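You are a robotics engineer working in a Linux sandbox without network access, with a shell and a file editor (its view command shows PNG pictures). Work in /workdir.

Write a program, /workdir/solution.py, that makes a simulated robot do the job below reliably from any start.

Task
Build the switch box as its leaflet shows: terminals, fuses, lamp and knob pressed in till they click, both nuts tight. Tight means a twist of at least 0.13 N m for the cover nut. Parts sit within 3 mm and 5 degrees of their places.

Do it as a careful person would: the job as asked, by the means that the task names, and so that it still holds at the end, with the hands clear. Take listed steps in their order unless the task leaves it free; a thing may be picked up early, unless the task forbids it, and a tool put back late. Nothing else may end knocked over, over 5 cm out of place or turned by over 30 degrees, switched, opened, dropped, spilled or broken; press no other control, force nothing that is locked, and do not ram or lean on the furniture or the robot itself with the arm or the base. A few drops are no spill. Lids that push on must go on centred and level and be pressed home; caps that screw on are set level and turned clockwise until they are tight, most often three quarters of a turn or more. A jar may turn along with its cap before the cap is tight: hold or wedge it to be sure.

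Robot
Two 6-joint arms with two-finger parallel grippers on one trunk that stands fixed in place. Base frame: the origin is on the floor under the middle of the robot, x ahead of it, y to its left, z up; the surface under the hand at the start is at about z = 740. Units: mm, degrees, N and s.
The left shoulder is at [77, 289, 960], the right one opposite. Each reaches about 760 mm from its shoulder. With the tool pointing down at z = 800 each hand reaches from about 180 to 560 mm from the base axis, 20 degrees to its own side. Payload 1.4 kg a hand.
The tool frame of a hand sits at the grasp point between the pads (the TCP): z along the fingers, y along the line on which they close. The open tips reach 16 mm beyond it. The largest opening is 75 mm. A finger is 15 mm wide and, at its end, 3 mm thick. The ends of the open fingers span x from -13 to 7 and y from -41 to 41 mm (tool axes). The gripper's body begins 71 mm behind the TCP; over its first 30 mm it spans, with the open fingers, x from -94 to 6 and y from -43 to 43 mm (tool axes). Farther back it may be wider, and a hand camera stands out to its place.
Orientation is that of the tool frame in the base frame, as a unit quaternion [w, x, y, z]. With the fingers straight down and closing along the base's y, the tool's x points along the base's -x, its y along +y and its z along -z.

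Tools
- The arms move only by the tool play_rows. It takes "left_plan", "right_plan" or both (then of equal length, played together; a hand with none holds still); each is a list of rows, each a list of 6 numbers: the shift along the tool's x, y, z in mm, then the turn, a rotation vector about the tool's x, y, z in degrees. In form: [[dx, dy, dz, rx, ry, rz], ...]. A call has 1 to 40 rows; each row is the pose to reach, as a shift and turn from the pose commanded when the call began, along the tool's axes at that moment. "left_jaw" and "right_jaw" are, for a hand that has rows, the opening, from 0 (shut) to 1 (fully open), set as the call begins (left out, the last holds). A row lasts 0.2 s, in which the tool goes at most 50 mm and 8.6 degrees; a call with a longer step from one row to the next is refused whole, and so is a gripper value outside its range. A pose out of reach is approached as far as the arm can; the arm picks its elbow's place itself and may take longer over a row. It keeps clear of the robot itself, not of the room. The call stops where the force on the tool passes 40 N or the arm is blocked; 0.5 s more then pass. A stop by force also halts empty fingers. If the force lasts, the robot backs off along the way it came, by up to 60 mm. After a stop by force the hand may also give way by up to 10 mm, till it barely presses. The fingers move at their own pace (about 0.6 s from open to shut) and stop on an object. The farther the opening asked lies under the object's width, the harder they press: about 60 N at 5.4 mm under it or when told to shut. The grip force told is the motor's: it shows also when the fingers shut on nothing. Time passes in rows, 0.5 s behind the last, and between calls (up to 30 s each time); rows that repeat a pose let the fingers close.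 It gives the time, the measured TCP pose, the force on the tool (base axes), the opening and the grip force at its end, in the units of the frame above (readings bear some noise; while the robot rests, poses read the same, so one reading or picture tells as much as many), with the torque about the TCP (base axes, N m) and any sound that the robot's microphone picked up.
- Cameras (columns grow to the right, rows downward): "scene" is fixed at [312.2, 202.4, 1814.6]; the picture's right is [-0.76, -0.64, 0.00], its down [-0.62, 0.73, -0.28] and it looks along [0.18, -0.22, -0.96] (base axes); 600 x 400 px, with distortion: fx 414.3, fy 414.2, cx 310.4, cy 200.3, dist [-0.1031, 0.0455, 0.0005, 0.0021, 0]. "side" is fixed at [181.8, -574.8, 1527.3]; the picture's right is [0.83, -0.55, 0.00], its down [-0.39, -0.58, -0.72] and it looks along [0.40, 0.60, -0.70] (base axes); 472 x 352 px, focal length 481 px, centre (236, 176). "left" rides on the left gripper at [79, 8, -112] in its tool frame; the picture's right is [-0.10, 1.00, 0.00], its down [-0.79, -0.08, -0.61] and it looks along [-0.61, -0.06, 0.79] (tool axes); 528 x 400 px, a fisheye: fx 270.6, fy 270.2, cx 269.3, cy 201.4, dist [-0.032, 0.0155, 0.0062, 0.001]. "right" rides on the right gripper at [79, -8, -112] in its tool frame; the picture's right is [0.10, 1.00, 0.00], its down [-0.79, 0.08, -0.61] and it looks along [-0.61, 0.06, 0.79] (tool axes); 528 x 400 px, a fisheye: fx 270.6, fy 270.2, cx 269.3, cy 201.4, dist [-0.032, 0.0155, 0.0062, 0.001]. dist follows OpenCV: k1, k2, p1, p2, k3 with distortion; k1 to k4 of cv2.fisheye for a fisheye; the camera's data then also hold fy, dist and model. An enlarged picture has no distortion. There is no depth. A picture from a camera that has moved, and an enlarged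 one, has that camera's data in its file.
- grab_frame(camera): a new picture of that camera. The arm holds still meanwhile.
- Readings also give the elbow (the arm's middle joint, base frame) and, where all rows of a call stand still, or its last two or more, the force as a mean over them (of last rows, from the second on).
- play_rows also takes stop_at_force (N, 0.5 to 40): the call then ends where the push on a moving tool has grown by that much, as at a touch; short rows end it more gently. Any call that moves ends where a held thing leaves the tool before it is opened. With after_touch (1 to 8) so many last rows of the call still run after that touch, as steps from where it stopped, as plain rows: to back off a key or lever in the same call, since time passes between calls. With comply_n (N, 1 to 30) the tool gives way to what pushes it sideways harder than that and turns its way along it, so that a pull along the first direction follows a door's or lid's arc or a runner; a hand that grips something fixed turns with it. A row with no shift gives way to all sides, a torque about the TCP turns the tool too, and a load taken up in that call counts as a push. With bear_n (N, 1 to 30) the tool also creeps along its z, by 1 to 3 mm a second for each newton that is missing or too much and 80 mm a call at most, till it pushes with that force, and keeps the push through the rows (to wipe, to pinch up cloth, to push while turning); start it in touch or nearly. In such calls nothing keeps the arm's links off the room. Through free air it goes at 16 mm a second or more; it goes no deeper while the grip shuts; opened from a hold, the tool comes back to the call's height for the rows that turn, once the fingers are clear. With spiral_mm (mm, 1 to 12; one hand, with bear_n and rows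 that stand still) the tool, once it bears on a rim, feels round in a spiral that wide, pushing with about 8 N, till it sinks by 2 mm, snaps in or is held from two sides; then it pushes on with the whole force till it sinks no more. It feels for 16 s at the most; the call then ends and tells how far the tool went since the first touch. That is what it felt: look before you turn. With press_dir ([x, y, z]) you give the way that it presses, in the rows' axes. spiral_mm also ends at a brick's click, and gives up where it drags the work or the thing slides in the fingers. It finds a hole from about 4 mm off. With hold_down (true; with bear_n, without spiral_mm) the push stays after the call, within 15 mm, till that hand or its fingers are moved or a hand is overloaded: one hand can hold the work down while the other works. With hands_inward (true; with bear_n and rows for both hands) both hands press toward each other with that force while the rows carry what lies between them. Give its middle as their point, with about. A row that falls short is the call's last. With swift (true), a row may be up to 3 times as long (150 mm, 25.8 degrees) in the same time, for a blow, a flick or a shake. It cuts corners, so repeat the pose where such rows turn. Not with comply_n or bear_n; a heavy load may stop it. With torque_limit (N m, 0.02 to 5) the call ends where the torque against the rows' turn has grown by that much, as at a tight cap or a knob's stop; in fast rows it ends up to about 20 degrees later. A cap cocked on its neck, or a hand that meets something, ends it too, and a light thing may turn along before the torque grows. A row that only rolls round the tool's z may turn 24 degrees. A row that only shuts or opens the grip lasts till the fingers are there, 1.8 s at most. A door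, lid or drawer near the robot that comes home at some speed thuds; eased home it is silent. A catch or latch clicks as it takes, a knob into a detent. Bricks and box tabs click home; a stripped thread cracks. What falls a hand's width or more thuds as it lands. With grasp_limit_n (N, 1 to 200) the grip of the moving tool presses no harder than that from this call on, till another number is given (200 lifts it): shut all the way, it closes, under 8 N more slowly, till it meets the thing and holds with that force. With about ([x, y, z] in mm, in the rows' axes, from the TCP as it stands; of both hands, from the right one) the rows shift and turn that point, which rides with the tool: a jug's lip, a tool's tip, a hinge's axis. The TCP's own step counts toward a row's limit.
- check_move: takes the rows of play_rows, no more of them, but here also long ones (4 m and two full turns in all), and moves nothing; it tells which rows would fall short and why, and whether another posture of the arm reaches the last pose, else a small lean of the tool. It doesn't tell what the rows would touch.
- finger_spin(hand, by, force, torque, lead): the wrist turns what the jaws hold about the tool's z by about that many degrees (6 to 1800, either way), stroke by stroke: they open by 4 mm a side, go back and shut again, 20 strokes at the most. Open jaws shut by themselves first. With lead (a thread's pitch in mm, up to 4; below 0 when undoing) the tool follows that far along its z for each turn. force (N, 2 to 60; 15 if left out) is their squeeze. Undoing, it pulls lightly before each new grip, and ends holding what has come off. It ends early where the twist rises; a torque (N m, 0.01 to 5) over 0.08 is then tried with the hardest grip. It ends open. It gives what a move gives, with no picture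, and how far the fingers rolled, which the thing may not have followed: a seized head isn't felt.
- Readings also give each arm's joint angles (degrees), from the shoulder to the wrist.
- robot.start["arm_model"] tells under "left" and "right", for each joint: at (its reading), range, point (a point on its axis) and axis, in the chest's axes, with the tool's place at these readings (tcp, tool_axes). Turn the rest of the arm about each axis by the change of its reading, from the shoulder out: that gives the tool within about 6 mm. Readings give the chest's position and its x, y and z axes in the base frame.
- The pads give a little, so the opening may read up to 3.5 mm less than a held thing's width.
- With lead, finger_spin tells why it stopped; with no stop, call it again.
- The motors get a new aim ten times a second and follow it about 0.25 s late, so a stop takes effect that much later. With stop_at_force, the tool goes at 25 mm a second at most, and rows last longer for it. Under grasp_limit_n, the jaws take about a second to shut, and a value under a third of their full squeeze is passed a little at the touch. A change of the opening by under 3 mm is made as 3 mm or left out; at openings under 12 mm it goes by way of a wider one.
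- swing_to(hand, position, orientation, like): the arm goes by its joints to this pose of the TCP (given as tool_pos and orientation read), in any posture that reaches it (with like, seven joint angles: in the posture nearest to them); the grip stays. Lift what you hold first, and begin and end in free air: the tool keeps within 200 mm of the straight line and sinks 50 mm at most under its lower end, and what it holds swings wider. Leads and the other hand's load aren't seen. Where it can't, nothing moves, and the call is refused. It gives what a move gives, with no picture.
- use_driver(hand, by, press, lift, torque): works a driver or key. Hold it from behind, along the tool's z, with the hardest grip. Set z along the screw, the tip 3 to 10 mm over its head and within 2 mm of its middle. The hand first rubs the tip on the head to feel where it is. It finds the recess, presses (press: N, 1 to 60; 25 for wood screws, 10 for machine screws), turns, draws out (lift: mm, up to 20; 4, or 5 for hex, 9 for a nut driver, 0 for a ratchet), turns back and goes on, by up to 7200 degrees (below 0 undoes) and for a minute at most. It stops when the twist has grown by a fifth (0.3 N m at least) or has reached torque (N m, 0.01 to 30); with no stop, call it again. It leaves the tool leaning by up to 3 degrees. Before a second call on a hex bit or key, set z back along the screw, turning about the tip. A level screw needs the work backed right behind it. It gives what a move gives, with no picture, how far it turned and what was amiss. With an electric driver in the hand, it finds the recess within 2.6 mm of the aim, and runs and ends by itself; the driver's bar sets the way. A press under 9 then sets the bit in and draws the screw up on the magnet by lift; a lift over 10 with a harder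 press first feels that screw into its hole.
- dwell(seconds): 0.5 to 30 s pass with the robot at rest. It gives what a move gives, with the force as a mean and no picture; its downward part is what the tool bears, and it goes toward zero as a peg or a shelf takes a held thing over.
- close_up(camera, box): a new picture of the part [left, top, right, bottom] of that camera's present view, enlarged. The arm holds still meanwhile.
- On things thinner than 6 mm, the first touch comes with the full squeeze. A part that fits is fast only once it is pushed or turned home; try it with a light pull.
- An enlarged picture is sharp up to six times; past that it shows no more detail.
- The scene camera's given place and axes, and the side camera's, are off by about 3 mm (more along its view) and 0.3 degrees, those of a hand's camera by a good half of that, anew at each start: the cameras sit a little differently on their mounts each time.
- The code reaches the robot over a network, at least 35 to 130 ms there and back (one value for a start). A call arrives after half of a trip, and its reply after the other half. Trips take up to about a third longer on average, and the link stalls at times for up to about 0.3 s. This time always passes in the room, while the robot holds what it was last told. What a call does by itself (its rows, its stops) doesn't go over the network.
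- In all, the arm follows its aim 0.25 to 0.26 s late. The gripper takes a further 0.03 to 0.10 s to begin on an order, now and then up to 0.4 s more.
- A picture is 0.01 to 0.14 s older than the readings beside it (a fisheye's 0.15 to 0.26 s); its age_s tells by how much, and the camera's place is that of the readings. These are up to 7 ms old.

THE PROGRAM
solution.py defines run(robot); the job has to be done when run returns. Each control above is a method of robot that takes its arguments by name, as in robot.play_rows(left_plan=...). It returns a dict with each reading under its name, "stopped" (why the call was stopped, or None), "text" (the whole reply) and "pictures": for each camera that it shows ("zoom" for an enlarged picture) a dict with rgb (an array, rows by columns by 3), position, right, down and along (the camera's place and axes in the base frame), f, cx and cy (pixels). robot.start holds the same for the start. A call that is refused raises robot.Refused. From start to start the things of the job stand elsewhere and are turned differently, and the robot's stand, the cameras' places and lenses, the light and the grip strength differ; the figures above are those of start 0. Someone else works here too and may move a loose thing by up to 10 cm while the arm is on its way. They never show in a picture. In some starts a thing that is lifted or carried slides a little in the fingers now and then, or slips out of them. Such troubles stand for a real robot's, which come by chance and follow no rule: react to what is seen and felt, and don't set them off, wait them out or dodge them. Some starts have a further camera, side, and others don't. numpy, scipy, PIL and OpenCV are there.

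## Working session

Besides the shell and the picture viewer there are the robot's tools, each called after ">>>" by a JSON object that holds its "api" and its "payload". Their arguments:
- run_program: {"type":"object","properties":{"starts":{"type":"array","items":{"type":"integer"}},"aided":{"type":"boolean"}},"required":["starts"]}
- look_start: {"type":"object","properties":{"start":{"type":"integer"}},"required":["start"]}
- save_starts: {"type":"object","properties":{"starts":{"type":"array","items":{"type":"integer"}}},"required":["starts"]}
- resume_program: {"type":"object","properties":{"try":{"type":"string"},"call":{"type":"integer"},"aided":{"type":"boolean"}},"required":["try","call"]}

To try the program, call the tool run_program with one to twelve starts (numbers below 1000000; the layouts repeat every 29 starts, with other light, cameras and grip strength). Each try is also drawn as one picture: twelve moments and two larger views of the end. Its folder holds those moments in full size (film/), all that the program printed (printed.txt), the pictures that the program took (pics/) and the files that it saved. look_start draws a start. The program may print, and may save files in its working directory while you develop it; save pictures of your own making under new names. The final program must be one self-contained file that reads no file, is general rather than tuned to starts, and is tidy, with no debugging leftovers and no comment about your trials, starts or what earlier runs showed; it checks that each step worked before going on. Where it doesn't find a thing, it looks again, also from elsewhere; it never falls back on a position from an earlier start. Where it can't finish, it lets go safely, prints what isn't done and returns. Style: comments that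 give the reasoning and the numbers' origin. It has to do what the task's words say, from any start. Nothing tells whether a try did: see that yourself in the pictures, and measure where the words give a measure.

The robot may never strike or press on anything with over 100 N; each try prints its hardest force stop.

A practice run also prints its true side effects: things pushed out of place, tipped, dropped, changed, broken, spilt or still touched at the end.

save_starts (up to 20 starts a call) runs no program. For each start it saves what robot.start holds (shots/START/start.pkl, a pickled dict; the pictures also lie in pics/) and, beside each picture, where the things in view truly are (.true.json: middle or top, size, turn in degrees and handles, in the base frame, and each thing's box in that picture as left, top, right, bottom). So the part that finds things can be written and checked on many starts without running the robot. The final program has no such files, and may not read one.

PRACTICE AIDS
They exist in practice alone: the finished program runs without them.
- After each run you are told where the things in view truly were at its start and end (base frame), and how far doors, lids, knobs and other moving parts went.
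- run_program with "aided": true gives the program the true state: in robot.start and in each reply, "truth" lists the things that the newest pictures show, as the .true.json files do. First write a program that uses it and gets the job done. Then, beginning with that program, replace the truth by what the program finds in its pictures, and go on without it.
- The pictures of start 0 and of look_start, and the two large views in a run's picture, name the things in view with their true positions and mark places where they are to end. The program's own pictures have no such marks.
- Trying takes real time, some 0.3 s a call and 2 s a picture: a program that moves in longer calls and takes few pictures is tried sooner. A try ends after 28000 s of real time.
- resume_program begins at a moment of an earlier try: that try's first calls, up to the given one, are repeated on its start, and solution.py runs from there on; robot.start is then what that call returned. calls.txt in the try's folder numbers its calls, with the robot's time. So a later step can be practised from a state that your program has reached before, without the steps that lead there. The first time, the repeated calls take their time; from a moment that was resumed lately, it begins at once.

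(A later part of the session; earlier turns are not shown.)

```bash
cd /workdir && cat lib/things.py
```

```text
from arm import *

# ----------------------------------------------------------------------------------------------------
# The parts and the bench
# ----------------------------------------------------------------------------------------------------

UPRIGHT, ON_SIDE, ON_END, UPSIDE_DOWN, ON_COLLAR = (turn(v) for v in (0 * X, 90 * X, 90 * Y, 180 * X, 53 * X))
BOARD_TOP = 752.0       # the table's height, as the task gives it, and the board's thickness


class Kind:
    """A kind of part: its shape, the ways it lies, those it may be laid down in, and how it can be gripped.

    A grip is the line on which the fingers close, the point between them and the part's width there. The first
    `seating` grips leave the fingers room at the part's seat."""

    def __init__(self, name, shape, lies, rests, grips, seating, likeness, weight=0.0):
        self.name, self.shape, self.weight = name, shape, weight
        self.lies, self.rests = ([shift(-Z * apply(T, shape.corners)[:, 2].min()) @ T for T in ways]
                                 for ways in (lies, rests))
        self.twins = np.array([turn(Z * 360 * k / likeness) for k in range(likeness)])     # turns that don't show
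        self.round = likeness > 2
        self.radius = norm(shape.corners).max()
        self.foot, self.crown = shape.low[2] * Z, np.r_[grips[0][1][:2], shape.high[2]]
        grasps = []
        for (k, (line, point, width)), lean, depth in itertools.product(enumerate(grips), range(0, 360, 5), (1.5, 4, 7, 10)):
            for closing in (line, -line) if line[2] or likeness == 1 else (line,):
                along = rot(line * lean) @ (X if line[2] else -Z)
                G = frame(np.c_[np.cross(closing, along), closing, along], point + (depth - TIP) * along)
                if shape.distance(apply(G, SKIN + SKIN_OPENING * width)).min() > 0:
                    grasps.append((G, width, depth, k < seating))
        self.grasps, self.widths, self.depths, self.seats_by = (np.array(v) for v in zip(*grasps))

    def up(self, T):
        """The direction of the part at T that would be straight up in the lie that it is nearest to."""
        ups = np.vstack([(T @ self.twins)[:, :3, :3] @ lie[2, :3] for lie in (UPRIGHT, *self.lies)])
        return ups[ups[:, 2].argmax()]

    def nearest_twin(self, T, like):
        """The pose that looks the same as T and is turned least from `like`."""
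        if self.round:
            side = inv(T) @ like
            return T @ turn(Z * np.degrees(np.arctan2(side[1, 0] - side[0, 1], side[0, 0] + side[1, 1])))
        return min(T @ self.twins, key=lambda twin: norm(rvec(inv(like) @ twin)))


EVERY_WAY = (ON_SIDE, UPRIGHT, UPSIDE_DOWN, ON_END)
TERMINAL = Kind('terminal', terminal_shape(), EVERY_WAY, (UPRIGHT, ON_SIDE),
                [(X, 3 * Z, 40), (X, 8 * Z, 40), (Y, 4 * Z, 14), (Z, 3 * Z, 22)], 2, 2)
FUSE = Kind('fuse', fuse_shape(), (ON_SIDE, UPSIDE_DOWN, ON_END), (ON_SIDE, ON_END),
            [(X, 5 * Z, 42), (Y, 6 * Z, 18), (Z, 5 * Z, 18)], 2, 2)
GROMMET = Kind('grommet', grommet_shape(), (UPRIGHT, ON_SIDE, UPSIDE_DOWN, ON_END), (UPRIGHT, ON_SIDE),
               [(Y, 4 * Z, 13), (X, 0 * Z, 28), (Z, 0 * Z, 25)], 1, 2)
NUT = Kind('nut', nut_shape(), (UPRIGHT, UPSIDE_DOWN, ON_SIDE, ON_COLLAR), (UPRIGHT, UPSIDE_DOWN, ON_SIDE),
           [(X, 2.5 * Z, 21.4)], 1, 24)
KNOB = Kind('knob', knob_shape(), (UPRIGHT, UPSIDE_DOWN, ON_SIDE), (UPRIGHT, UPSIDE_DOWN, ON_SIDE),
            [(X, 0 * Z, 27.4)], 1, 24)
LAMP = Kind('lamp', lamp_shape(), (UPRIGHT, ON_SIDE), (UPRIGHT,), [(X, 10 * Z, 17.5)], 1, 24)
COVER = Kind('cover', cover_shape(), (UPRIGHT,), (), [(Y, np.array([10, 0, 15.0]), 60)], 1, 1, 2.1)


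class Part:
    """A part and its pose (None while that is unknown).

    It is `seated` once it has entered its seat, `fast` once it has clicked or is tight, and `done` once it is seen home."""

    def __init__(self, name, kind, tone, T=None):
        self.name, self.kind, self.tone, self.T = name, kind, tone, T
        self.seated = self.fast = self.done = False
        # How often the fingers have missed it since they last moved it, have shoved it, and have met a stop with it.
        self.misses = self.shoves = self.stops = 0


class Seat:
    """Where a part belongs, in the box's frame, and how it gets there.

    It is lined up `gap` mm over its first touch, which is `entry` mm over the seat, to `within` (see Arm.settle);
    if it has play only one way, it is `tight` across that. It then slides freely down to `loose` mm over the seat,
    and is made fast by a 'click', by its 'thread' or by a light 'push'."""

    def __init__(self, p, fastening, entry, loose, tight=None, within=(0.6, 2.5, 1.2, 1.2), gap=4.0):
        self.T, self.fastening, self.entry, self.loose = shift(p), fastening, entry, loose
        self.tight, self.within, self.gap = tight, within, gap


class Bench:
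    """Where everything is. The box stands loose on the board, and is in `doubt` by some mm after a touch."""

    def __init__(self, parts, board=None, box=None):
        self.parts, self.board, self.box, self.doubt = parts, board, box, 0.3
        self.ghosts = []        # kinds and places of parts that were not there when a hand came for them
        self.cover = next(part for part in parts if part.kind is COVER)

    def at(self, x, y, z):
        return self.board @ shift((x, y, z))

    def landmark(self):
        """The shape that tells best where the box is, and its pose."""
        return (COVER.shape, self.cover.T) if self.cover.seated else (BOX, self.box)

    def move_box(self, old, new):
        """Moves the box, with all that is in it, on the level as a landmark has moved."""
        change = shift((new - old)[:3, 3] * [1, 1, 0]) @ turn(Z * rvec(new @ inv(old))[2], old[:3, 3])
        self.box, self.doubt = change @ self.box, 0.3
        for part in self.parts:
            if part.seated:
                part.T = change @ part.T

    def vacant(self, spot):
        return all(norm(spot - part.T[:3, 3]) > 9 for part in self.parts if part.T is not None)

    def solids(self, but=None):
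        """The things that must not be touched and those that had better not be, as shapes with their poses."""
        fixed, loose = [(BOX, self.box), (FIXTURES, self.board)], [(SURROUNDINGS, self.board)]
        for part in self.parts:
            if part is not but and part.T is not None:
                (fixed if part.seated or part.kind is COVER else loose).append((part.kind.shape, part.T))
        return fixed, loose

    def floor(self, points, but=None):
        """The height of the fixed things under each point."""
        fixed = [(GROUND, self.board)] + self.solids(but)[0]
        return np.max([shape.top(apply(inv(T), points)) + T[2, 3] for shape, T in fixed], axis=0)

    def clearance(self, points, but=None, doubt=0.0):
        """How far points, each in `doubt` by so many mm, keep from the ground, fixed things and loose ones."""
        doubt = doubt + np.zeros(len(points))
        gaps = []
        for group in ([(GROUND, self.board)], *self.solids(but)):
            gap = 25.0
            for shape, T in group:
                local = (points - T[:3, 3]) @ T[:3, :3]
                near = ((local > shape.low - gap) & (local < shape.high + gap)).all(axis=1)
                if near.any():
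                    gap = min(gap, (shape.distance(local[near]) - doubt[near]).min())
            gaps.append(gap)
        return gaps

    def gripper_clearance(self, T, openings, but=None):
        """The same for the gripper at T. A degree's error in its lean puts its far ends in doubt."""
        points = np.vstack([apply(T, SKIN + SKIN_OPENING * opening) for opening in openings])
        low = points[:, 2] < self.box[2, 3] + 110
        return self.clearance(points[low], but, np.tile(0.017 * norm(SKIN - TIP * Z), len(openings))[low])

    def free_spots(self, part, count=12):
        """Places on the board with room to lay a part down, well apart; roomy ones near the robot come first."""
        ring = np.array([(0, 0, 10), *[rot(Z * a) @ (r, 0, 10) for a in range(0, 360, 30) for r in (12, 25)]])
        grid = np.array(list(itertools.product(range(-130, 120, 20), range(-290, 291, 20), [0])))
        points = apply(self.board, (grid[:, None] + ring).reshape(-1, 3))
        room = np.full(len(points), 40.0)
        for shape, T in sum(self.solids(part), []):
            local = apply(inv(T), points)
            near = ((local > shape.low - 40) & (local < shape.high + 40)).all(axis=1)
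            room[near] = np.minimum(room[near], shape.distance(local[near]))
        room = room.reshape(len(grid), -1).min(axis=1)
        worth, spots = np.where(room > 10, 100 + room - 0.15 * grid[:, 0], 0), []
        while len(spots) < count and worth.max() > 0:
            spots.append(grid[worth.argmax()])
            worth[norm(grid - spots[-1]) < 65] = 0
        return [self.at(*spot) for spot in spots]

    def stands(self, kind):
        """The poses in which the board's fixtures hold this kind of part."""
        if kind is FUSE:
            return [self.at(x, y, NEST_TOP + 4) for x, y in NESTS]
        return [self.at(*LAMP_RING, 16)] if kind is LAMP else []

    def free_nests(self, part):
        nests = self.stands(FUSE) if part.kind is FUSE else []
        return [T for T in nests if self.clearance(apply(T, FUSE.shape.skin), part)[2] > 5]


# ----------------------------------------------------------------------------------------------------
# Planning: which hand takes a part how, and where it is laid down to be taken anew
# ----------------------------------------------------------------------------------------------------

LIFT = 55.0             # takes a part's foot from the box's floor over its rim
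PICK_ROOM, RELEASE_ROOM = (14.0, 7.0), (14.0, 9.0, 5.0)     # how much wider than a part the fingers come, and leave
SHOVE_OPENING = 12.0    # no part passes between the fingers
TIP_EDGE = np.array([FINGER_FRONT, 0, TIP])     # where shut fingers that lean outward touch first
LAST_RESORT = 20.0      # a cost above that of any other chain of moves


class Move:
    """A part is taken at `start` and put at `end`.

    The tool is at `grasp` in the part's frame, and its fingers come `room` mm wider than the part."""

    def __init__(self, arm, part, index, start, end, room, last):
        self.arm, self.part, self.index, self.start, self.end = arm, part, index, start, end
        self.grasp, self.width, self.room, self.last = part.kind.grasps[index], part.kind.widths[index], room, last
        self.nested = part.kind is FUSE and end[2, 2] > 0.9 and not last


def shortfall(value, enough, least):
    """A cost that grows from 0 where a value is `enough` to 1 at its `least`, and bars anything below."""
    return np.where(value < least, np.inf, np.clip((enough - value) / (enough - least), 0, 1) ** 2)


class Place:
    """A place where a part may lie: the `poses` that look alike there, and the `costs` of holding it in them."""

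    def __init__(self, poses, costs, rooms, toll, rise):
        self.poses, self.costs, self.rooms, self.toll, self.rise = poses, costs, rooms, toll, rise
        self.checked = np.zeros(costs.shape[2], bool)       # the grasps whose collisions are in the costs


class Planner:
    """Finds the cheapest chain of moves that takes a part to its seat.

    A move costs 1, and more with little room for the joints or the gripper. Reach is worked out for every
    place and grasp at once; collisions, which take longer, only for the places that a best chain uses."""

    def __init__(self, bench, arms, part):
        self.bench, self.arms, self.part, self.kind, self.lows = bench, arms, part, part.kind, {}

    def place(self, T, floor, rooms, toll=np.inf, rise=0.0):
        """A place with its costs by arm, pose and grasp, as if nothing but a level floor were in the way."""
        kind, poses = self.kind, T @ self.kind.twins
        tools = poses[:, None] @ kind.grasps
        key = (poses[:, 2] - [0, 0, 0, floor]).round(2).tobytes()
        if key not in self.lows:
            up = tools[..., 2, :3]
            self.lows[key] = (up @ SKIN_HULL.T).min(axis=-1) + tools[..., 2, 3] - floor - np.abs(up[..., 1]) * kind.widths / 2
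        open_to = (self.lows[key] > 0) & (tools[..., 2, 2] < -0.35)
        costs = np.full((len(self.arms), *open_to.shape), np.inf, np.float32)
        for cost, arm in zip(costs, self.arms):
            room = arm.room(shift(Z * rise) @ tools[open_to])
            cost[open_to] = 0.8 * shortfall(room, 9, 1.5) + 0.1 * (1 + tools[open_to][:, 2, 2])
        return Place(poses, costs, rooms, toll, rise)

    def crowd_cost(self, place, pose, g):
        """The cost of the gripper's nearness to other things, with the best of the place's openings."""
        T, width, options = place.poses[pose] @ self.kind.grasps[g], self.kind.widths[g], []
        for k, room in enumerate(place.rooms):
            opening = min(width + room, FULL_OPENING)
            ground, fixed, loose = self.bench.gripper_clearance(T, [opening, width], self.part)
            # To graze a fixed thing is worse than three moves more, and to jostle a loose one is the last resort.
            options.append((0.3 * shortfall(ground, 3, 0.3) + 3 * shortfall(fixed, 5, -3) + 3 * (fixed < 0.3)
                            + 15 * shortfall(loose, 4, -15) + LAST_RESORT * (loose < -2) + 0.3 * k, room))
            if options[0][0] < 0.3:
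                break
        cost, room = min(options)
        # A finger can slide closely past a neighbour only once the seat guides the part.
        if place.rise and fixed < 1.5:
            cost += 3 * (self.bench.gripper_clearance(shift(Z * 0.8 * place.rise) @ T, [width], self.part)[1] < 1.5)
        return cost, room

    def add_crowding(self, place, wanted):
        """Adds the collisions' costs for each wanted grasp's most promising poses, and bars its others."""
        costs = place.costs
        for g in np.flatnonzero(wanted & ~place.checked & np.isfinite(costs).any(axis=(0, 1))):
            best = np.full(len(self.arms), np.inf)
            for rank, pose in enumerate(np.argsort(costs[:, :, g].min(axis=0))):
                if rank < 30 and (costs[:, pose, g] < best - 0.03).any():
                    costs[:, pose, g] += self.crowd_cost(place, pose, g)[0]
                    best = np.minimum(best, costs[:, pose, g])
                else:
                    costs[:, pose, g] = np.inf
        place.checked |= wanted

    def stops(self):
        """The poses in which the part can be laid down on the way, each with a toll for how shaky it is."""
        yaws = [turn(Z * a) for a in range(0, 360, 30)]
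        stops = [(T, 0.2) for T in self.bench.free_nests(self.part)]
        for spot, rest in itertools.product(self.bench.free_spots(self.part), self.kind.rests):
            level = abs(rest[2, 2]) > 0.9
            stops += [(spot @ yaw @ rest, 0.1 if rest[2, 3] < 15 else 0.6)
                      for yaw in (yaws if not level else yaws[:1] if self.kind.round else yaws[:6])]
        return stops

    def goal(self, seat):
        """The seat as a place. Upright fingers press best, the camera should see the part, and a nut needs long strokes."""
        kind, T = self.kind, self.bench.box @ seat.T
        place = self.place(T, self.bench.box[2, 3], RELEASE_ROOM[-1:], rise=seat.entry)
        place.costs += np.where(kind.seats_by, 0.5 * (1 + kind.grasps[:, 2, 2]), np.inf)
        eyes = (inv(self.bench.box) @ place.poses[:, None] @ kind.grasps @ self.arms[0].mount)[..., :3, 3] + Z * seat.entry
        place.costs += 0.7 * BOX.hides(eyes.reshape(-1, 3), apply(seat.T, Z * seat.entry)).reshape(eyes.shape[:2])
        for cost, arm in zip(place.costs, self.arms) if seat.fastening == 'thread' else ():
            start, span = strokes(arm, T, kind.grasps)
            middles = shift(Z * seat.entry) @ T @ np.array([turn(Z * yaw) for yaw in start - span / 2]) @ kind.grasps
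            cost += shortfall(span, 200, 60) + shortfall(arm.room(middles), 9, 1.5)
        return place

    def plan(self, seat, avoid):
        """The cost and the chain of moves to the seat, if any. Holds (arm, grasp) to `avoid` are those that have failed."""
        kind, top = self.kind, self.bench.box[2, 3]
        fees = np.tile(1 + 0.25 * shortfall(kind.depths, 9, 0), (len(self.arms), 1))
        for arm, g in avoid:
            fees[self.arms.index(arm)] += 0.6 * self.like(g) * (kind.widths == kind.widths[g])
        places = [self.place(self.part.T, top - BOARD, PICK_ROOM), self.goal(seat)]
        cost, chain = self.search(places, fees.ravel())
        if cost > 2.3:          # two moves cost at least that
            places += [self.place(T, top, PICK_ROOM[:1], toll) for T, toll in self.stops()]
            cost, chain = self.search(places, fees.ravel())
        return cost, [self.move(places[a], hold, places[b], b == 1) for a, hold, b in chain]

    def like(self, g):
        """Which grasps come from about the same side as this one."""
        return norm(self.kind.grasps[:, :3, 2] - self.kind.grasps[g, :3, 2]) < 0.2

    def search(self, places, fees):
        """The cheapest chain whose collisions have all been looked into, and its cost."""
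        table = np.array([place.costs.min(axis=1).ravel() for place in places])
        while True:
            cost, chain = self.cheapest(table, fees, np.array([place.toll for place in places]))
            used = [(p, hold % len(self.kind.grasps)) for a, hold, b in chain for p in (a, b)]
            if all(places[p].checked[g] for p, g in used):
                return cost, chain
            for p, g in used:
                if not places[p].checked[g]:
                    self.add_crowding(places[p], self.like(g))
                    table[p] = places[p].costs.min(axis=1).ravel()

    @staticmethod
    def cheapest(table, fees, tolls):
        """Links (place, hold, place) from place 0 to place 1, given each place's cost for each hold."""
        holds, stages, best = table[0] + fees, [], (np.inf, [])
        for length in range(1, 6):
            ends = holds + table[1]
            if ends.min() < best[0]:
                chain, hold, place = [], ends.argmin(), 1
                for came_from, brought_by in reversed(stages):
                    chain.insert(0, (came_from[hold], hold, place))
                    place = came_from[hold]
                    hold = brought_by[place]
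                best = ends.min(), [(0, hold, place)] + chain
            if best[0] < length + 1.1:
                break
            laid = table + holds.astype(np.float32)
            taken = table + (laid.min(axis=1) + tolls).astype(np.float32)[:, None]
            stages.append((taken.argmin(axis=0), laid.argmin(axis=1)))
            holds = taken.min(axis=0) + fees
        return best

    def move(self, source, hold, goal, last):
        side, g = divmod(hold, len(self.kind.grasps))
        start, end = (place.costs[side, :, g].argmin() for place in (source, goal))
        room = self.crowd_cost(source, start, g)[1]
        move = Move(self.arms[side], self.part, g, source.poses[start], goal.poses[end], room, last)
        move.costs = (source.costs[side, :, g].min(), goal.costs[side, :, g].min())
        return move


def best_shove(bench, arms, part):
    """How to shove a part that is hard to get at into the open and toward the robot.

    Returns the arm and the tool's first and last pose, or None."""
    shape, middle = part.kind.shape, part.T[:3, 3]
    skin, fingers = apply(part.T, shape.skin), SKIN + SKIN_OPENING * SHOVE_OPENING
    least = np.minimum(bench.clearance(skin, part), 4) - 1.5
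    bases, ways = np.array([BASE[arm.hand] for arm in arms]), []
    for way in (rot(Z * a) @ X for a in range(0, 360, 15)):
        for length in range(10, 91, 10):
            gaps = bench.clearance(skin + way * length, part)
            # The part has to slide on as it lies, and not tumble off the board.
            if (gaps < least).any() or gaps[0] > least[0] + 3:
                break
            nearer = norm(middle - bases).min() - norm(middle + way * length - bases).min()
            ways += [(min(nearer, 55) + min(gaps[1:]) + 0.1 * length, length, way)] if length >= 30 else []
    for _, length, way in sorted(ways, key=lambda option: -option[0])[:30]:
        options = []
        for arm, lean, yaw in itertools.product(arms, (15, 30, 38, 45), range(-90, 91, 30)):
            R = pointing((0, 0, 0), heading(middle - BASE[arm.hand]), lean) @ turn(Z * yaw)
            low = apply(R, fingers)[:, 2].min()
            T = shift(np.r_[middle[:2], max(skin[:, 2].min() + 4, middle[2] - 4) - low] - apply(R, TIP * Z) * [1, 1, 0]) @ R
            for back in range(16, 61, 4) if arm.room(T) > 1.5 else ():
                start, end = shift(-way * back) @ T, shift(way * (length - back + 8)) @ T
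                if shape.distance(apply(inv(part.T) @ start, fingers)).min() > 5:
                    gaps = np.min([bench.gripper_clearance(between(start, end, share), [SHOVE_OPENING], part)
                                   for share in np.linspace(0, 1, 5)], axis=0)
                    # Fingers that go abreast keep the part from turning aside.
                    options.append((shortfall(min(arm.room(start), arm.room(end)), 9, 1.5) + shortfall(min(gaps), 5, 0.5)
                                    + abs(R[:3, 1] @ way), arm, start, end))
                    break
        best = min(options, key=lambda option: option[0], default=[np.inf])
        if best[0] < np.inf:
            return best[1:]
    return None


def best_push(bench, arms, part):
    """The arm, and the pose of its tool, in which the shut fingers press on a seated part with the least give."""
    crown, options = apply(part.T, part.kind.crown), []
    for arm, lean, yaw in itertools.product(arms, range(5, 56, 5), range(-60, 61, 20)):
        R = pointing((0, 0, 0), heading(crown - BASE[arm.hand]) + yaw, lean)
        T = shift(crown - apply(R, TIP_EDGE)) @ R
        if arm.room(T) > 1.5:
            q = arm.joints(T)
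            give = norm(jacobian(arm.hand, q, TIP_EDGE)[:3] @ arm.loading(-Z, TIP_EDGE, q=q))      # 4 to 8 mm for each N
            crowding = 3 * shortfall(min(bench.gripper_clearance(T, [0], part)), 6, -1)
            options.append((give / 3 + shortfall(arm.room(T), 9, 1.5) + crowding, arm, T))
    best = min(options, key=lambda option: option[0], default=[np.inf])
    return best[1:] if best[0] < np.inf else None


def strokes(arm, seat, grasps):
    """For each grasp of a nut on its stud, the longest clockwise stroke that the arm can follow: start, degrees."""
    yaws = np.arange(180, -180, -6)
    T = (seat @ np.array([turn(Z * yaw) for yaw in yaws]))[:, None] @ grasps
    follows = arm.room(T) > 4
    run, longest, last = np.zeros((3, len(grasps)))
    for k in range(2 * len(yaws)):
        run = (run + 1) * follows[k % len(yaws)]
        last, longest = np.where(run > longest, k, last), np.maximum(run, longest)
    return 180 - 6 * (last - longest + 1), 6 * (longest - 1)
```

```bash
cd /workdir && cat lib/arm.py
```

```text
from vision import *

# ----------------------------------------------------------------------------------------------------
# An arm: moving its soft, sticky joints, and knowing where its tool truly is
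# ----------------------------------------------------------------------------------------------------

# These were measured on the arms. A sliding joint trails its aim by LEAD (rows: going down, going up),
# and by LAG seconds of its speed; a joint at rest starts only when the aim leads by KICK more, and it
# comes to rest within about SCATTER of where it should.
LEAD = np.array([[-0.33, -1.45, -0.85, -0.75, -0.68, -0.55], [0.3, 1.15, 0.6, 0.7, 0.65, 0.55]])
KICK = np.array([0.03, 0.35, 0.25, 0.15, 0.2, 0.15])
SCATTER = np.array([0.09, 0.2, 0.25, 0.18, 0.1, 0.1])
LAG = np.array([0, 0, 0, 0.13, 0.13, 0.1])
STIFFNESS = np.array([80, 78, 76, 10, 10, 10.0])        # N m a radian
FLEX = 0.13                                             # mm that the tool seems to sink for each N it pushes
BACKLASH = 0.17                                         # play between a motor and its link, to each side
ROW_TIME, ROW_SHIFT, ROW_TURN, MOST_ROWS = 0.2, 48.0, 8.3, 40
FULL_OPENING = 75.0

# How the true tool differs from the readings: each unknown's usual value and its deviation, as measured on the arms.
UNKNOWNS = {'offset': ([0] * 6, [3.0] * 6),             # of the joints' zeros
            'sag': ([0, 0.04, 0.06, 0.33, 0.88, 0], [0.01, 0.05, 0.06, 0.15, 0.25, 0.01]),      # for each N m of weight
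            'slack': ([-0.2, -0.1, -0.04, -0.04, -0.1, -0.07], [0.08, 0.06, 0.06, 0.06, 0.1, 0.1]),
            'stand': ([0, 0, 0, 0, -1, 0], [20, 20, 20, 0.3, 0.5, 0.15]),       # against the box as first seen
            'local': ([0] * 6, [0.5, 0.5, 0.5, 0.1, 0.1, 0.1]),                 # what is left; it fades as the arm moves
            'mount': ([0] * 6, [1.8, 1.8, 3, 0.25, 0.2, 0.2])}                  # of the camera on the gripper
OFFSET, SAG, SLACK, STAND, LOCAL, MOUNT = (slice(6 * i, 6 * i + 6) for i in range(6))
USUAL, DEVIATION = np.hstack([np.array(pair, float) for pair in UNKNOWNS.values()])


class Blocked(Exception):
    """The robot stopped a move by itself."""


def read_pose(reply, hand):
    w, x, y, z = reply[hand + '_orientation']
    return frame(Rotation.from_quat([x, y, z, w]).as_matrix(), reply[hand + '_tool_pos'])


class Arm:
    def __init__(self, robot, hand):
        self.robot, self.hand = robot, hand
        self.lens = robot.start['pictures'][hand]
        self.mount = inv(read_pose(robot.start, hand)) @ camera_frame(self.lens)
        self.lead = LEAD.copy()
        self.x, self.P = USUAL.copy(), np.diag(DEVIATION ** 2)
        self.q, self.slack, self.sounds, self.load = None, np.zeros(6), [], (0, None)
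        self.take(robot.start)
        self.aim, self.aim_known = self.q.copy(), False
        # The errors add up so that, in the first posture, the fingertips are within some 5 mm of where they are read.
        H = self.slopes(lambda x: self.tool(x=x)[:3, 3])
        gain = self.P @ H.T @ np.linalg.inv(H @ self.P @ H.T + 5 ** 2 * np.eye(3))
        self.x, self.P = self.x + gain @ (fk(hand, self.q) - self.tool())[:3, 3], self.P - gain @ H @ self.P

    # Readings

    def take(self, reply):
        """Takes in a reply's readings. The joints are read to 0.1 degrees; the tool's place is finer."""
        j, m = reply[self.hand + '_joint angles'], SIDE[self.hand]
        q = np.array([-m * j[0], j[1], j[3], j[4], m * (j[5] - 90), m * j[6]])
        J = jacobian(self.hand, q)[:3]
        q = q + J.T @ np.linalg.solve(J @ J.T + 9 * np.eye(3), reply[self.hand + '_tool_pos'] - fk(self.hand, q)[:3, 3])
        if self.q is not None:
            self.slack = np.clip(self.slack + (q - self.q) / BACKLASH, -1, 1)
            kept = np.exp(-norm(jacobian(self.hand, q) @ (q - self.q) * [1, 1, 1, 4, 4, 4]) / 250)
            self.x[LOCAL] *= kept
            self.P[LOCAL] *= kept
            self.P[:, LOCAL] *= kept
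            self.P[LOCAL, LOCAL] += np.diag((1 - kept ** 2) * DEVIATION[LOCAL] ** 2)
        self.q, self.reply = q, reply
        self.opening, self.squeeze = reply[self.hand + '_gripper_width'], reply[self.hand + '_gripper_force']
        self.force, self.torque = np.array(reply[self.hand + '_force']), np.array(reply[self.hand + '_wrist_torque'])
        self.sounds += [line for line in reply['text'].splitlines() if line.startswith('heard')]

    def errors(self, q, x):
        return x[OFFSET] + x[SAG] * weight_torques(self.hand, q) + x[SLACK] * self.slack

    def tool(self, q=None, x=None):
        """The true pose of the tool at the joint readings q."""
        q, x = self.q if q is None else q, self.x if x is None else x
        return self.stand(x) @ fk(self.hand, q + self.errors(q, x)) @ twist(x[LOCAL])

    def stand(self, x):
        return shift(x[STAND][:3]) @ turn(x[STAND][3:], BASE[self.hand])

    def camera(self, q=None, x=None):
        return self.tool(q, x) @ self.mount @ twist((self.x if x is None else x)[MOUNT])

    def joints(self, T):
        """The joint readings at which the tool truly is at T. For an array of poses the sag is taken as now."""
        q = ik(self.hand, inv(self.stand(self.x)) @ T @ inv(twist(self.x[LOCAL])))
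        return q - self.errors(q - self.errors(q, self.x) if q.ndim == 1 else self.q, self.x)

    def slopes(self, function):
        """How a function of the unknowns changes with each of them."""
        here = function(self.x)
        return np.array([(function(self.x + 0.01 * e) - here) / 0.01 for e in np.eye(len(self.x))]).T

    def room(self, T):
        """The joints' room at the tool poses T. The elbow may truly be straighter than it reads."""
        return np.min([joint_room(self.joints(T)), joint_room(ik(self.hand, T) * [0, 0, 1, 0, 0, 0]), trunk_room(T)], axis=0)

    def lifted(self, T, height):
        """The pose so high over T, leaning outward by as much as it takes to keep the joints' room."""
        axis = unit(np.cross(T[:3, 3] - BASE[self.hand], Z))
        poses = shift(Z * height) @ np.array([turn(axis * lean, T[:3, 3]) for lean in np.linspace(0, height / 8, 8)]) @ T
        return poses[np.minimum(self.room(poses), min(self.room(T), 8)).argmax()]

    # Seeing

    def look(self, points, margin=0):
        """An enlarged picture that shows these points, and spans at least `margin` pixels to each side."""
        box = zoom_box(self.lens, apply(inv(self.camera()), points), margin)
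        picture = self.robot.close_up(camera=self.hand, box=box)['pictures']['zoom']
        return View(picture, self.camera(), [(gripper_shape(round(self.opening)), self.tool(), 1.5)])

    def learn(self, view, shape, T, on_hand=False, play=0.15):
        """Corrects the arm's errors by a shape whose pose is known, in the room or on the hand (a Kalman step).

        The shape may have so many mm of `play` on the level. Returns the pose that it is seen in, if it is."""
        def seen(x):
            return inv(self.mount @ twist(x[MOUNT]) if on_hand else self.camera(x=x)) @ T
        back, before = inv(seen(self.x)), self.x.copy()
        H = self.slopes(lambda x: untwist(back @ seen(x)))
        spread = H @ self.P @ H.T + np.diag([play, play, 0.15, 0.06, 0.06, 0.4 * play]) ** 2
        prior = view.T @ seen(self.x)
        doubt = 2.5 * np.sqrt(np.diag(spread))
        reach, swivel = norm(doubt[:3]) * view.f / norm(seen(self.x)[:3, 3]), int(doubt[3:].max() / 2)
        starts = search(view, shape, prior, min(reach, 130), 2 * np.arange(-swivel, swivel + 1), 4) if reach > 12 else [prior]
        fit = max((Fit([view], shape, start, spread, prior=prior) for start in starts), key=lambda f: f.found)
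        trace('learn', self.hand, len(starts), fit.count, fit.found, fit.strain, fit.change, view=view, items=[(shape, fit.T)])
        if fit.found < 0.45 or fit.count < 40 or fit.strain > 60:
            return None
        gain = self.P @ H.T @ np.linalg.inv(spread)
        for _ in range(3):
            self.x = before + gain @ (fit.change - untwist(back @ seen(self.x)) + H @ (self.x - before))
        self.P -= gain @ (spread - fit.spread) @ gain.T
        return self.camera() @ inv(view.T) @ fit.T

    # Moving

    def play(self, aims, opening=None, **options):
        """Plays a list of joint aims as rows, splitting steps that are too long for a row."""
        poses = [fk(self.hand, self.aim)]
        for a, b in zip([self.aim, *aims], aims):
            step = untwist(inv(poses[-1]) @ fk(self.hand, b))
            n = int(1.05 * max(norm(step[:3]) / ROW_SHIFT, norm(step[3:]) / ROW_TURN) / (3 if 'swift' in options else 1)) + 1
            poses += [fk(self.hand, a + (b - a) * (i + 1) / n) for i in range(n)]
        if opening is not None:
            options[self.hand + '_jaw'] = float(np.clip(opening / FULL_OPENING, 0, 1))
        self.aim = np.array(aims[-1])
        while len(poses) > 1:
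            # A call's rows turn by less than half a turn, so that their rotation vectors run on smoothly.
            rows = (untwist(inv(poses[0]) @ T) for T in poses[1:1 + MOST_ROWS])
            rows = [row.tolist() for row in itertools.takewhile(lambda row: norm(row[3:]) < 155, rows)]
            poses = poses[len(rows):]
            self.take(self.robot.play_rows(**{self.hand + '_plan': rows}, **options))
            trace('    play', self.hand[0], len(rows), self.q, self.aim - self.q, self.force, self.opening, self.reply['stopped'] or '')
            if self.reply['stopped']:
                self.aim, self.aim_known = self.q.copy(), False
                raise Blocked(self.reply['stopped'])

    def swing(self, q):
        """A move by the robot's own planner, after which the aim is known exactly."""
        T = fk(self.hand, q)
        x, y, z, w = Rotation.from_matrix(T[:3, :3]).as_quat()
        self.take(self.robot.swing_to(hand=self.hand, position=T[:3, 3].tolist(), orientation=[w, x, y, z]))
        self.aim, self.aim_known = np.array(q), not self.reply['stopped']

    def bearing(self, q):
        """How far the joints' aims have to lead to bear the load in the hand."""
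        weight, middle = self.load
        return self.loading(Z * weight, middle, q=q) if weight else np.zeros(6)

    def leading(self, path):
        """The aims that take the joints along a path (a point a row), with friction, lag and load allowed for."""
        lead = np.clip(self.aim - self.q - self.bearing(self.q), *self.lead)
        aims, last, sense = [], self.q, np.zeros(6)
        for q in path:
            moves = np.abs(q - last) > 0.08
            now = np.where(moves, np.sign(q - last), sense)
            lead = np.where(moves, np.where(q > last, *self.lead[::-1]), lead)
            aims.append(np.where(moves, q, last) + lead + moves * (q - last) * LAG / ROW_TIME
                        + (now != sense) * now * KICK / 2 + self.bearing(q))
            last, sense = np.where(moves, q, last), now
        return aims

    def follow(self, path, opening=None, rests=3, **options):
        """Goes along a path of joint readings. Three rows of rest let the arm stand still in the next picture."""
        before, path = self.q, list(path) + [path[-1]] * rests
        self.play(self.leading(path), opening, **options)
        # A joint that has slid some way shows its friction.
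        lead, slid = self.aim - self.q - self.bearing(self.q), self.q - before
        for k, sense in enumerate((-1, 1)):
            shows = (sense * slid > 2) & (np.abs(lead - self.lead[k]) < 0.6) & (rests == 3)
            self.lead[k] += 0.12 * shows * (lead - self.lead[k])
        trace('  lead', np.where(np.abs(slid) > 2, lead, np.nan), self.load[0])

    def line(self, T, speed=40.0):
        """The path that takes the tool straight to T, at `speed` mm a second and slower toward its end."""
        here = self.tool()
        step = untwist(inv(here) @ T)
        n = int(max(norm(step[:3]), 5 * norm(step[3:])) / speed / ROW_TIME * 1.3) + 1
        return [self.joints(between(here, T, np.sin(np.pi / 2 * (i + 1) / n))) for i in range(n)]

    def go(self, T, speed=40.0, opening=None, rests=3):
        self.follow(self.line(T, speed), opening, rests)

    def miss(self, T, point=(0, 0, 0)):
        """What is missing till the tool is at T: the shift of a point of it and the turn, in the base's axes."""
        here = self.tool()
        return np.r_[apply(T, point) - apply(here, point), rvec(T @ inv(here))]

    def settle(self, T, point=(0, 0, 0), within=(0.7, 2.0, 1.2, 1.2), tries=5):
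        """Trims the tool's pose till a point of it is `within` T: sideways, in height, in lean and in turn.

        A joint lands only roughly where it is sent, so each trim moves just those joints that gain by it.
        The sideways miss is taken as it will be once the shoulder has made up for the miss in height.
        Returns the miss that is left, in multiples of `within`."""
        kicks = np.array([KICK, KICK])      # going down, going up
        for attempt in range(tries + 1):
            J = jacobian(self.hand, self.q, point)
            measure = np.eye(6)
            measure[:2, 2] = -J[:2, 1] / J[2, 1]
            measure /= np.array(within)[[0, 0, 1, 2, 2, 3], None]
            miss = measure @ self.miss(T, point)
            trace('  settle', attempt, miss)
            worst = max(norm(miss[:2]), abs(miss[2]), norm(miss[3:5]), abs(miss[5]))
            if worst < 1 + 0.08 * attempt or attempt == tries:
                return worst
            best = (np.inf, None)
            for used in np.array(list(itertools.product((0, 1), repeat=6))[1:]):
                A = measure @ J * used
                step = np.linalg.solve(A.T @ A + 0.15 * np.eye(6), A.T @ miss)
                left = norm(miss - A @ step) ** 2 + ((A * SCATTER) ** 2).sum()
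                best = min(best, (left, step), key=lambda option: option[0])
            step, sense, before = best[1], np.sign(best[1]), self.q
            aim = self.slack_aim() + step + sense * self.friction()
            self.play([aim + sense * np.where(sense > 0, *kicks[::-1]), aim, aim])
            # A joint that bears much weight sticks harder, so its kick grows till it moves.
            went, size = sense * (self.q - before), np.abs(step)
            more = 0.3 * (went < 0.3 * size - 0.02) - 0.2 * (went > size + 0.25)
            kicks = np.clip(kicks + more * [sense < 0, sense > 0], KICK, 1)
            trace('   trim', step, self.q - before)

    def slack_aim(self):
        """The aim at which no joint strains against its friction, so that none creeps."""
        return self.q + self.lead.mean(axis=0) + self.bearing(self.q)

    def friction(self):
        return np.ptp(self.lead, axis=0) / 2

    def raised(self, T, point, height):
        """The pose from which the shoulder alone lowers a point of the tool by `height` to where it is at T."""
        q = self.joints(T)
        return self.tool(q + np.eye(6)[1] * height / jacobian(self.hand, q, point)[2, 1])

    def lowering(self, height, point):
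        """Aims that lower a point of the tool by the shoulder alone: the other joints stick, and add no error."""
        step = -height / jacobian(self.hand, self.q, point)[2, 1]
        return [self.slack_aim() + np.eye(6)[1] * (self.friction() + share * step) for share in (0.5, 0.8, 1, 1, 1)]

    def loading(self, force, point=(0, 0, 0), torque=(0, 0, 0), q=None):
        """How far the joints' aims have to lead for the tool to push with `force` at a point and to twist."""
        J = jacobian(self.hand, self.q if q is None else q, point)
        return np.degrees((np.degrees(J[:3]).T @ force / 1000 + J[3:].T @ torque) / STIFFNESS)

    def pressing(self, T, point, force):
        """The aim at which the tool, being at T, pushes down through one of its points with `force`."""
        return self.slack_aim() + self.joints(T) - self.q + self.loading(-Z * force, point) + np.eye(6)[1] * self.friction()

    def ramp(self, aim, rows):
        self.play([*np.linspace(self.aim, aim, rows + 1)[1:], aim])

    def pulse(self, force, point):
        """Pushes down by `force` harder for half a second. Kept up, so long a lead of the aim counts as a blocked arm."""
        self.play([self.aim + self.loading(-Z * force, point)] * 3 + [self.aim] * 2)

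    def jaws(self, opening, **options):
        self.play([self.aim], opening, **options)
```

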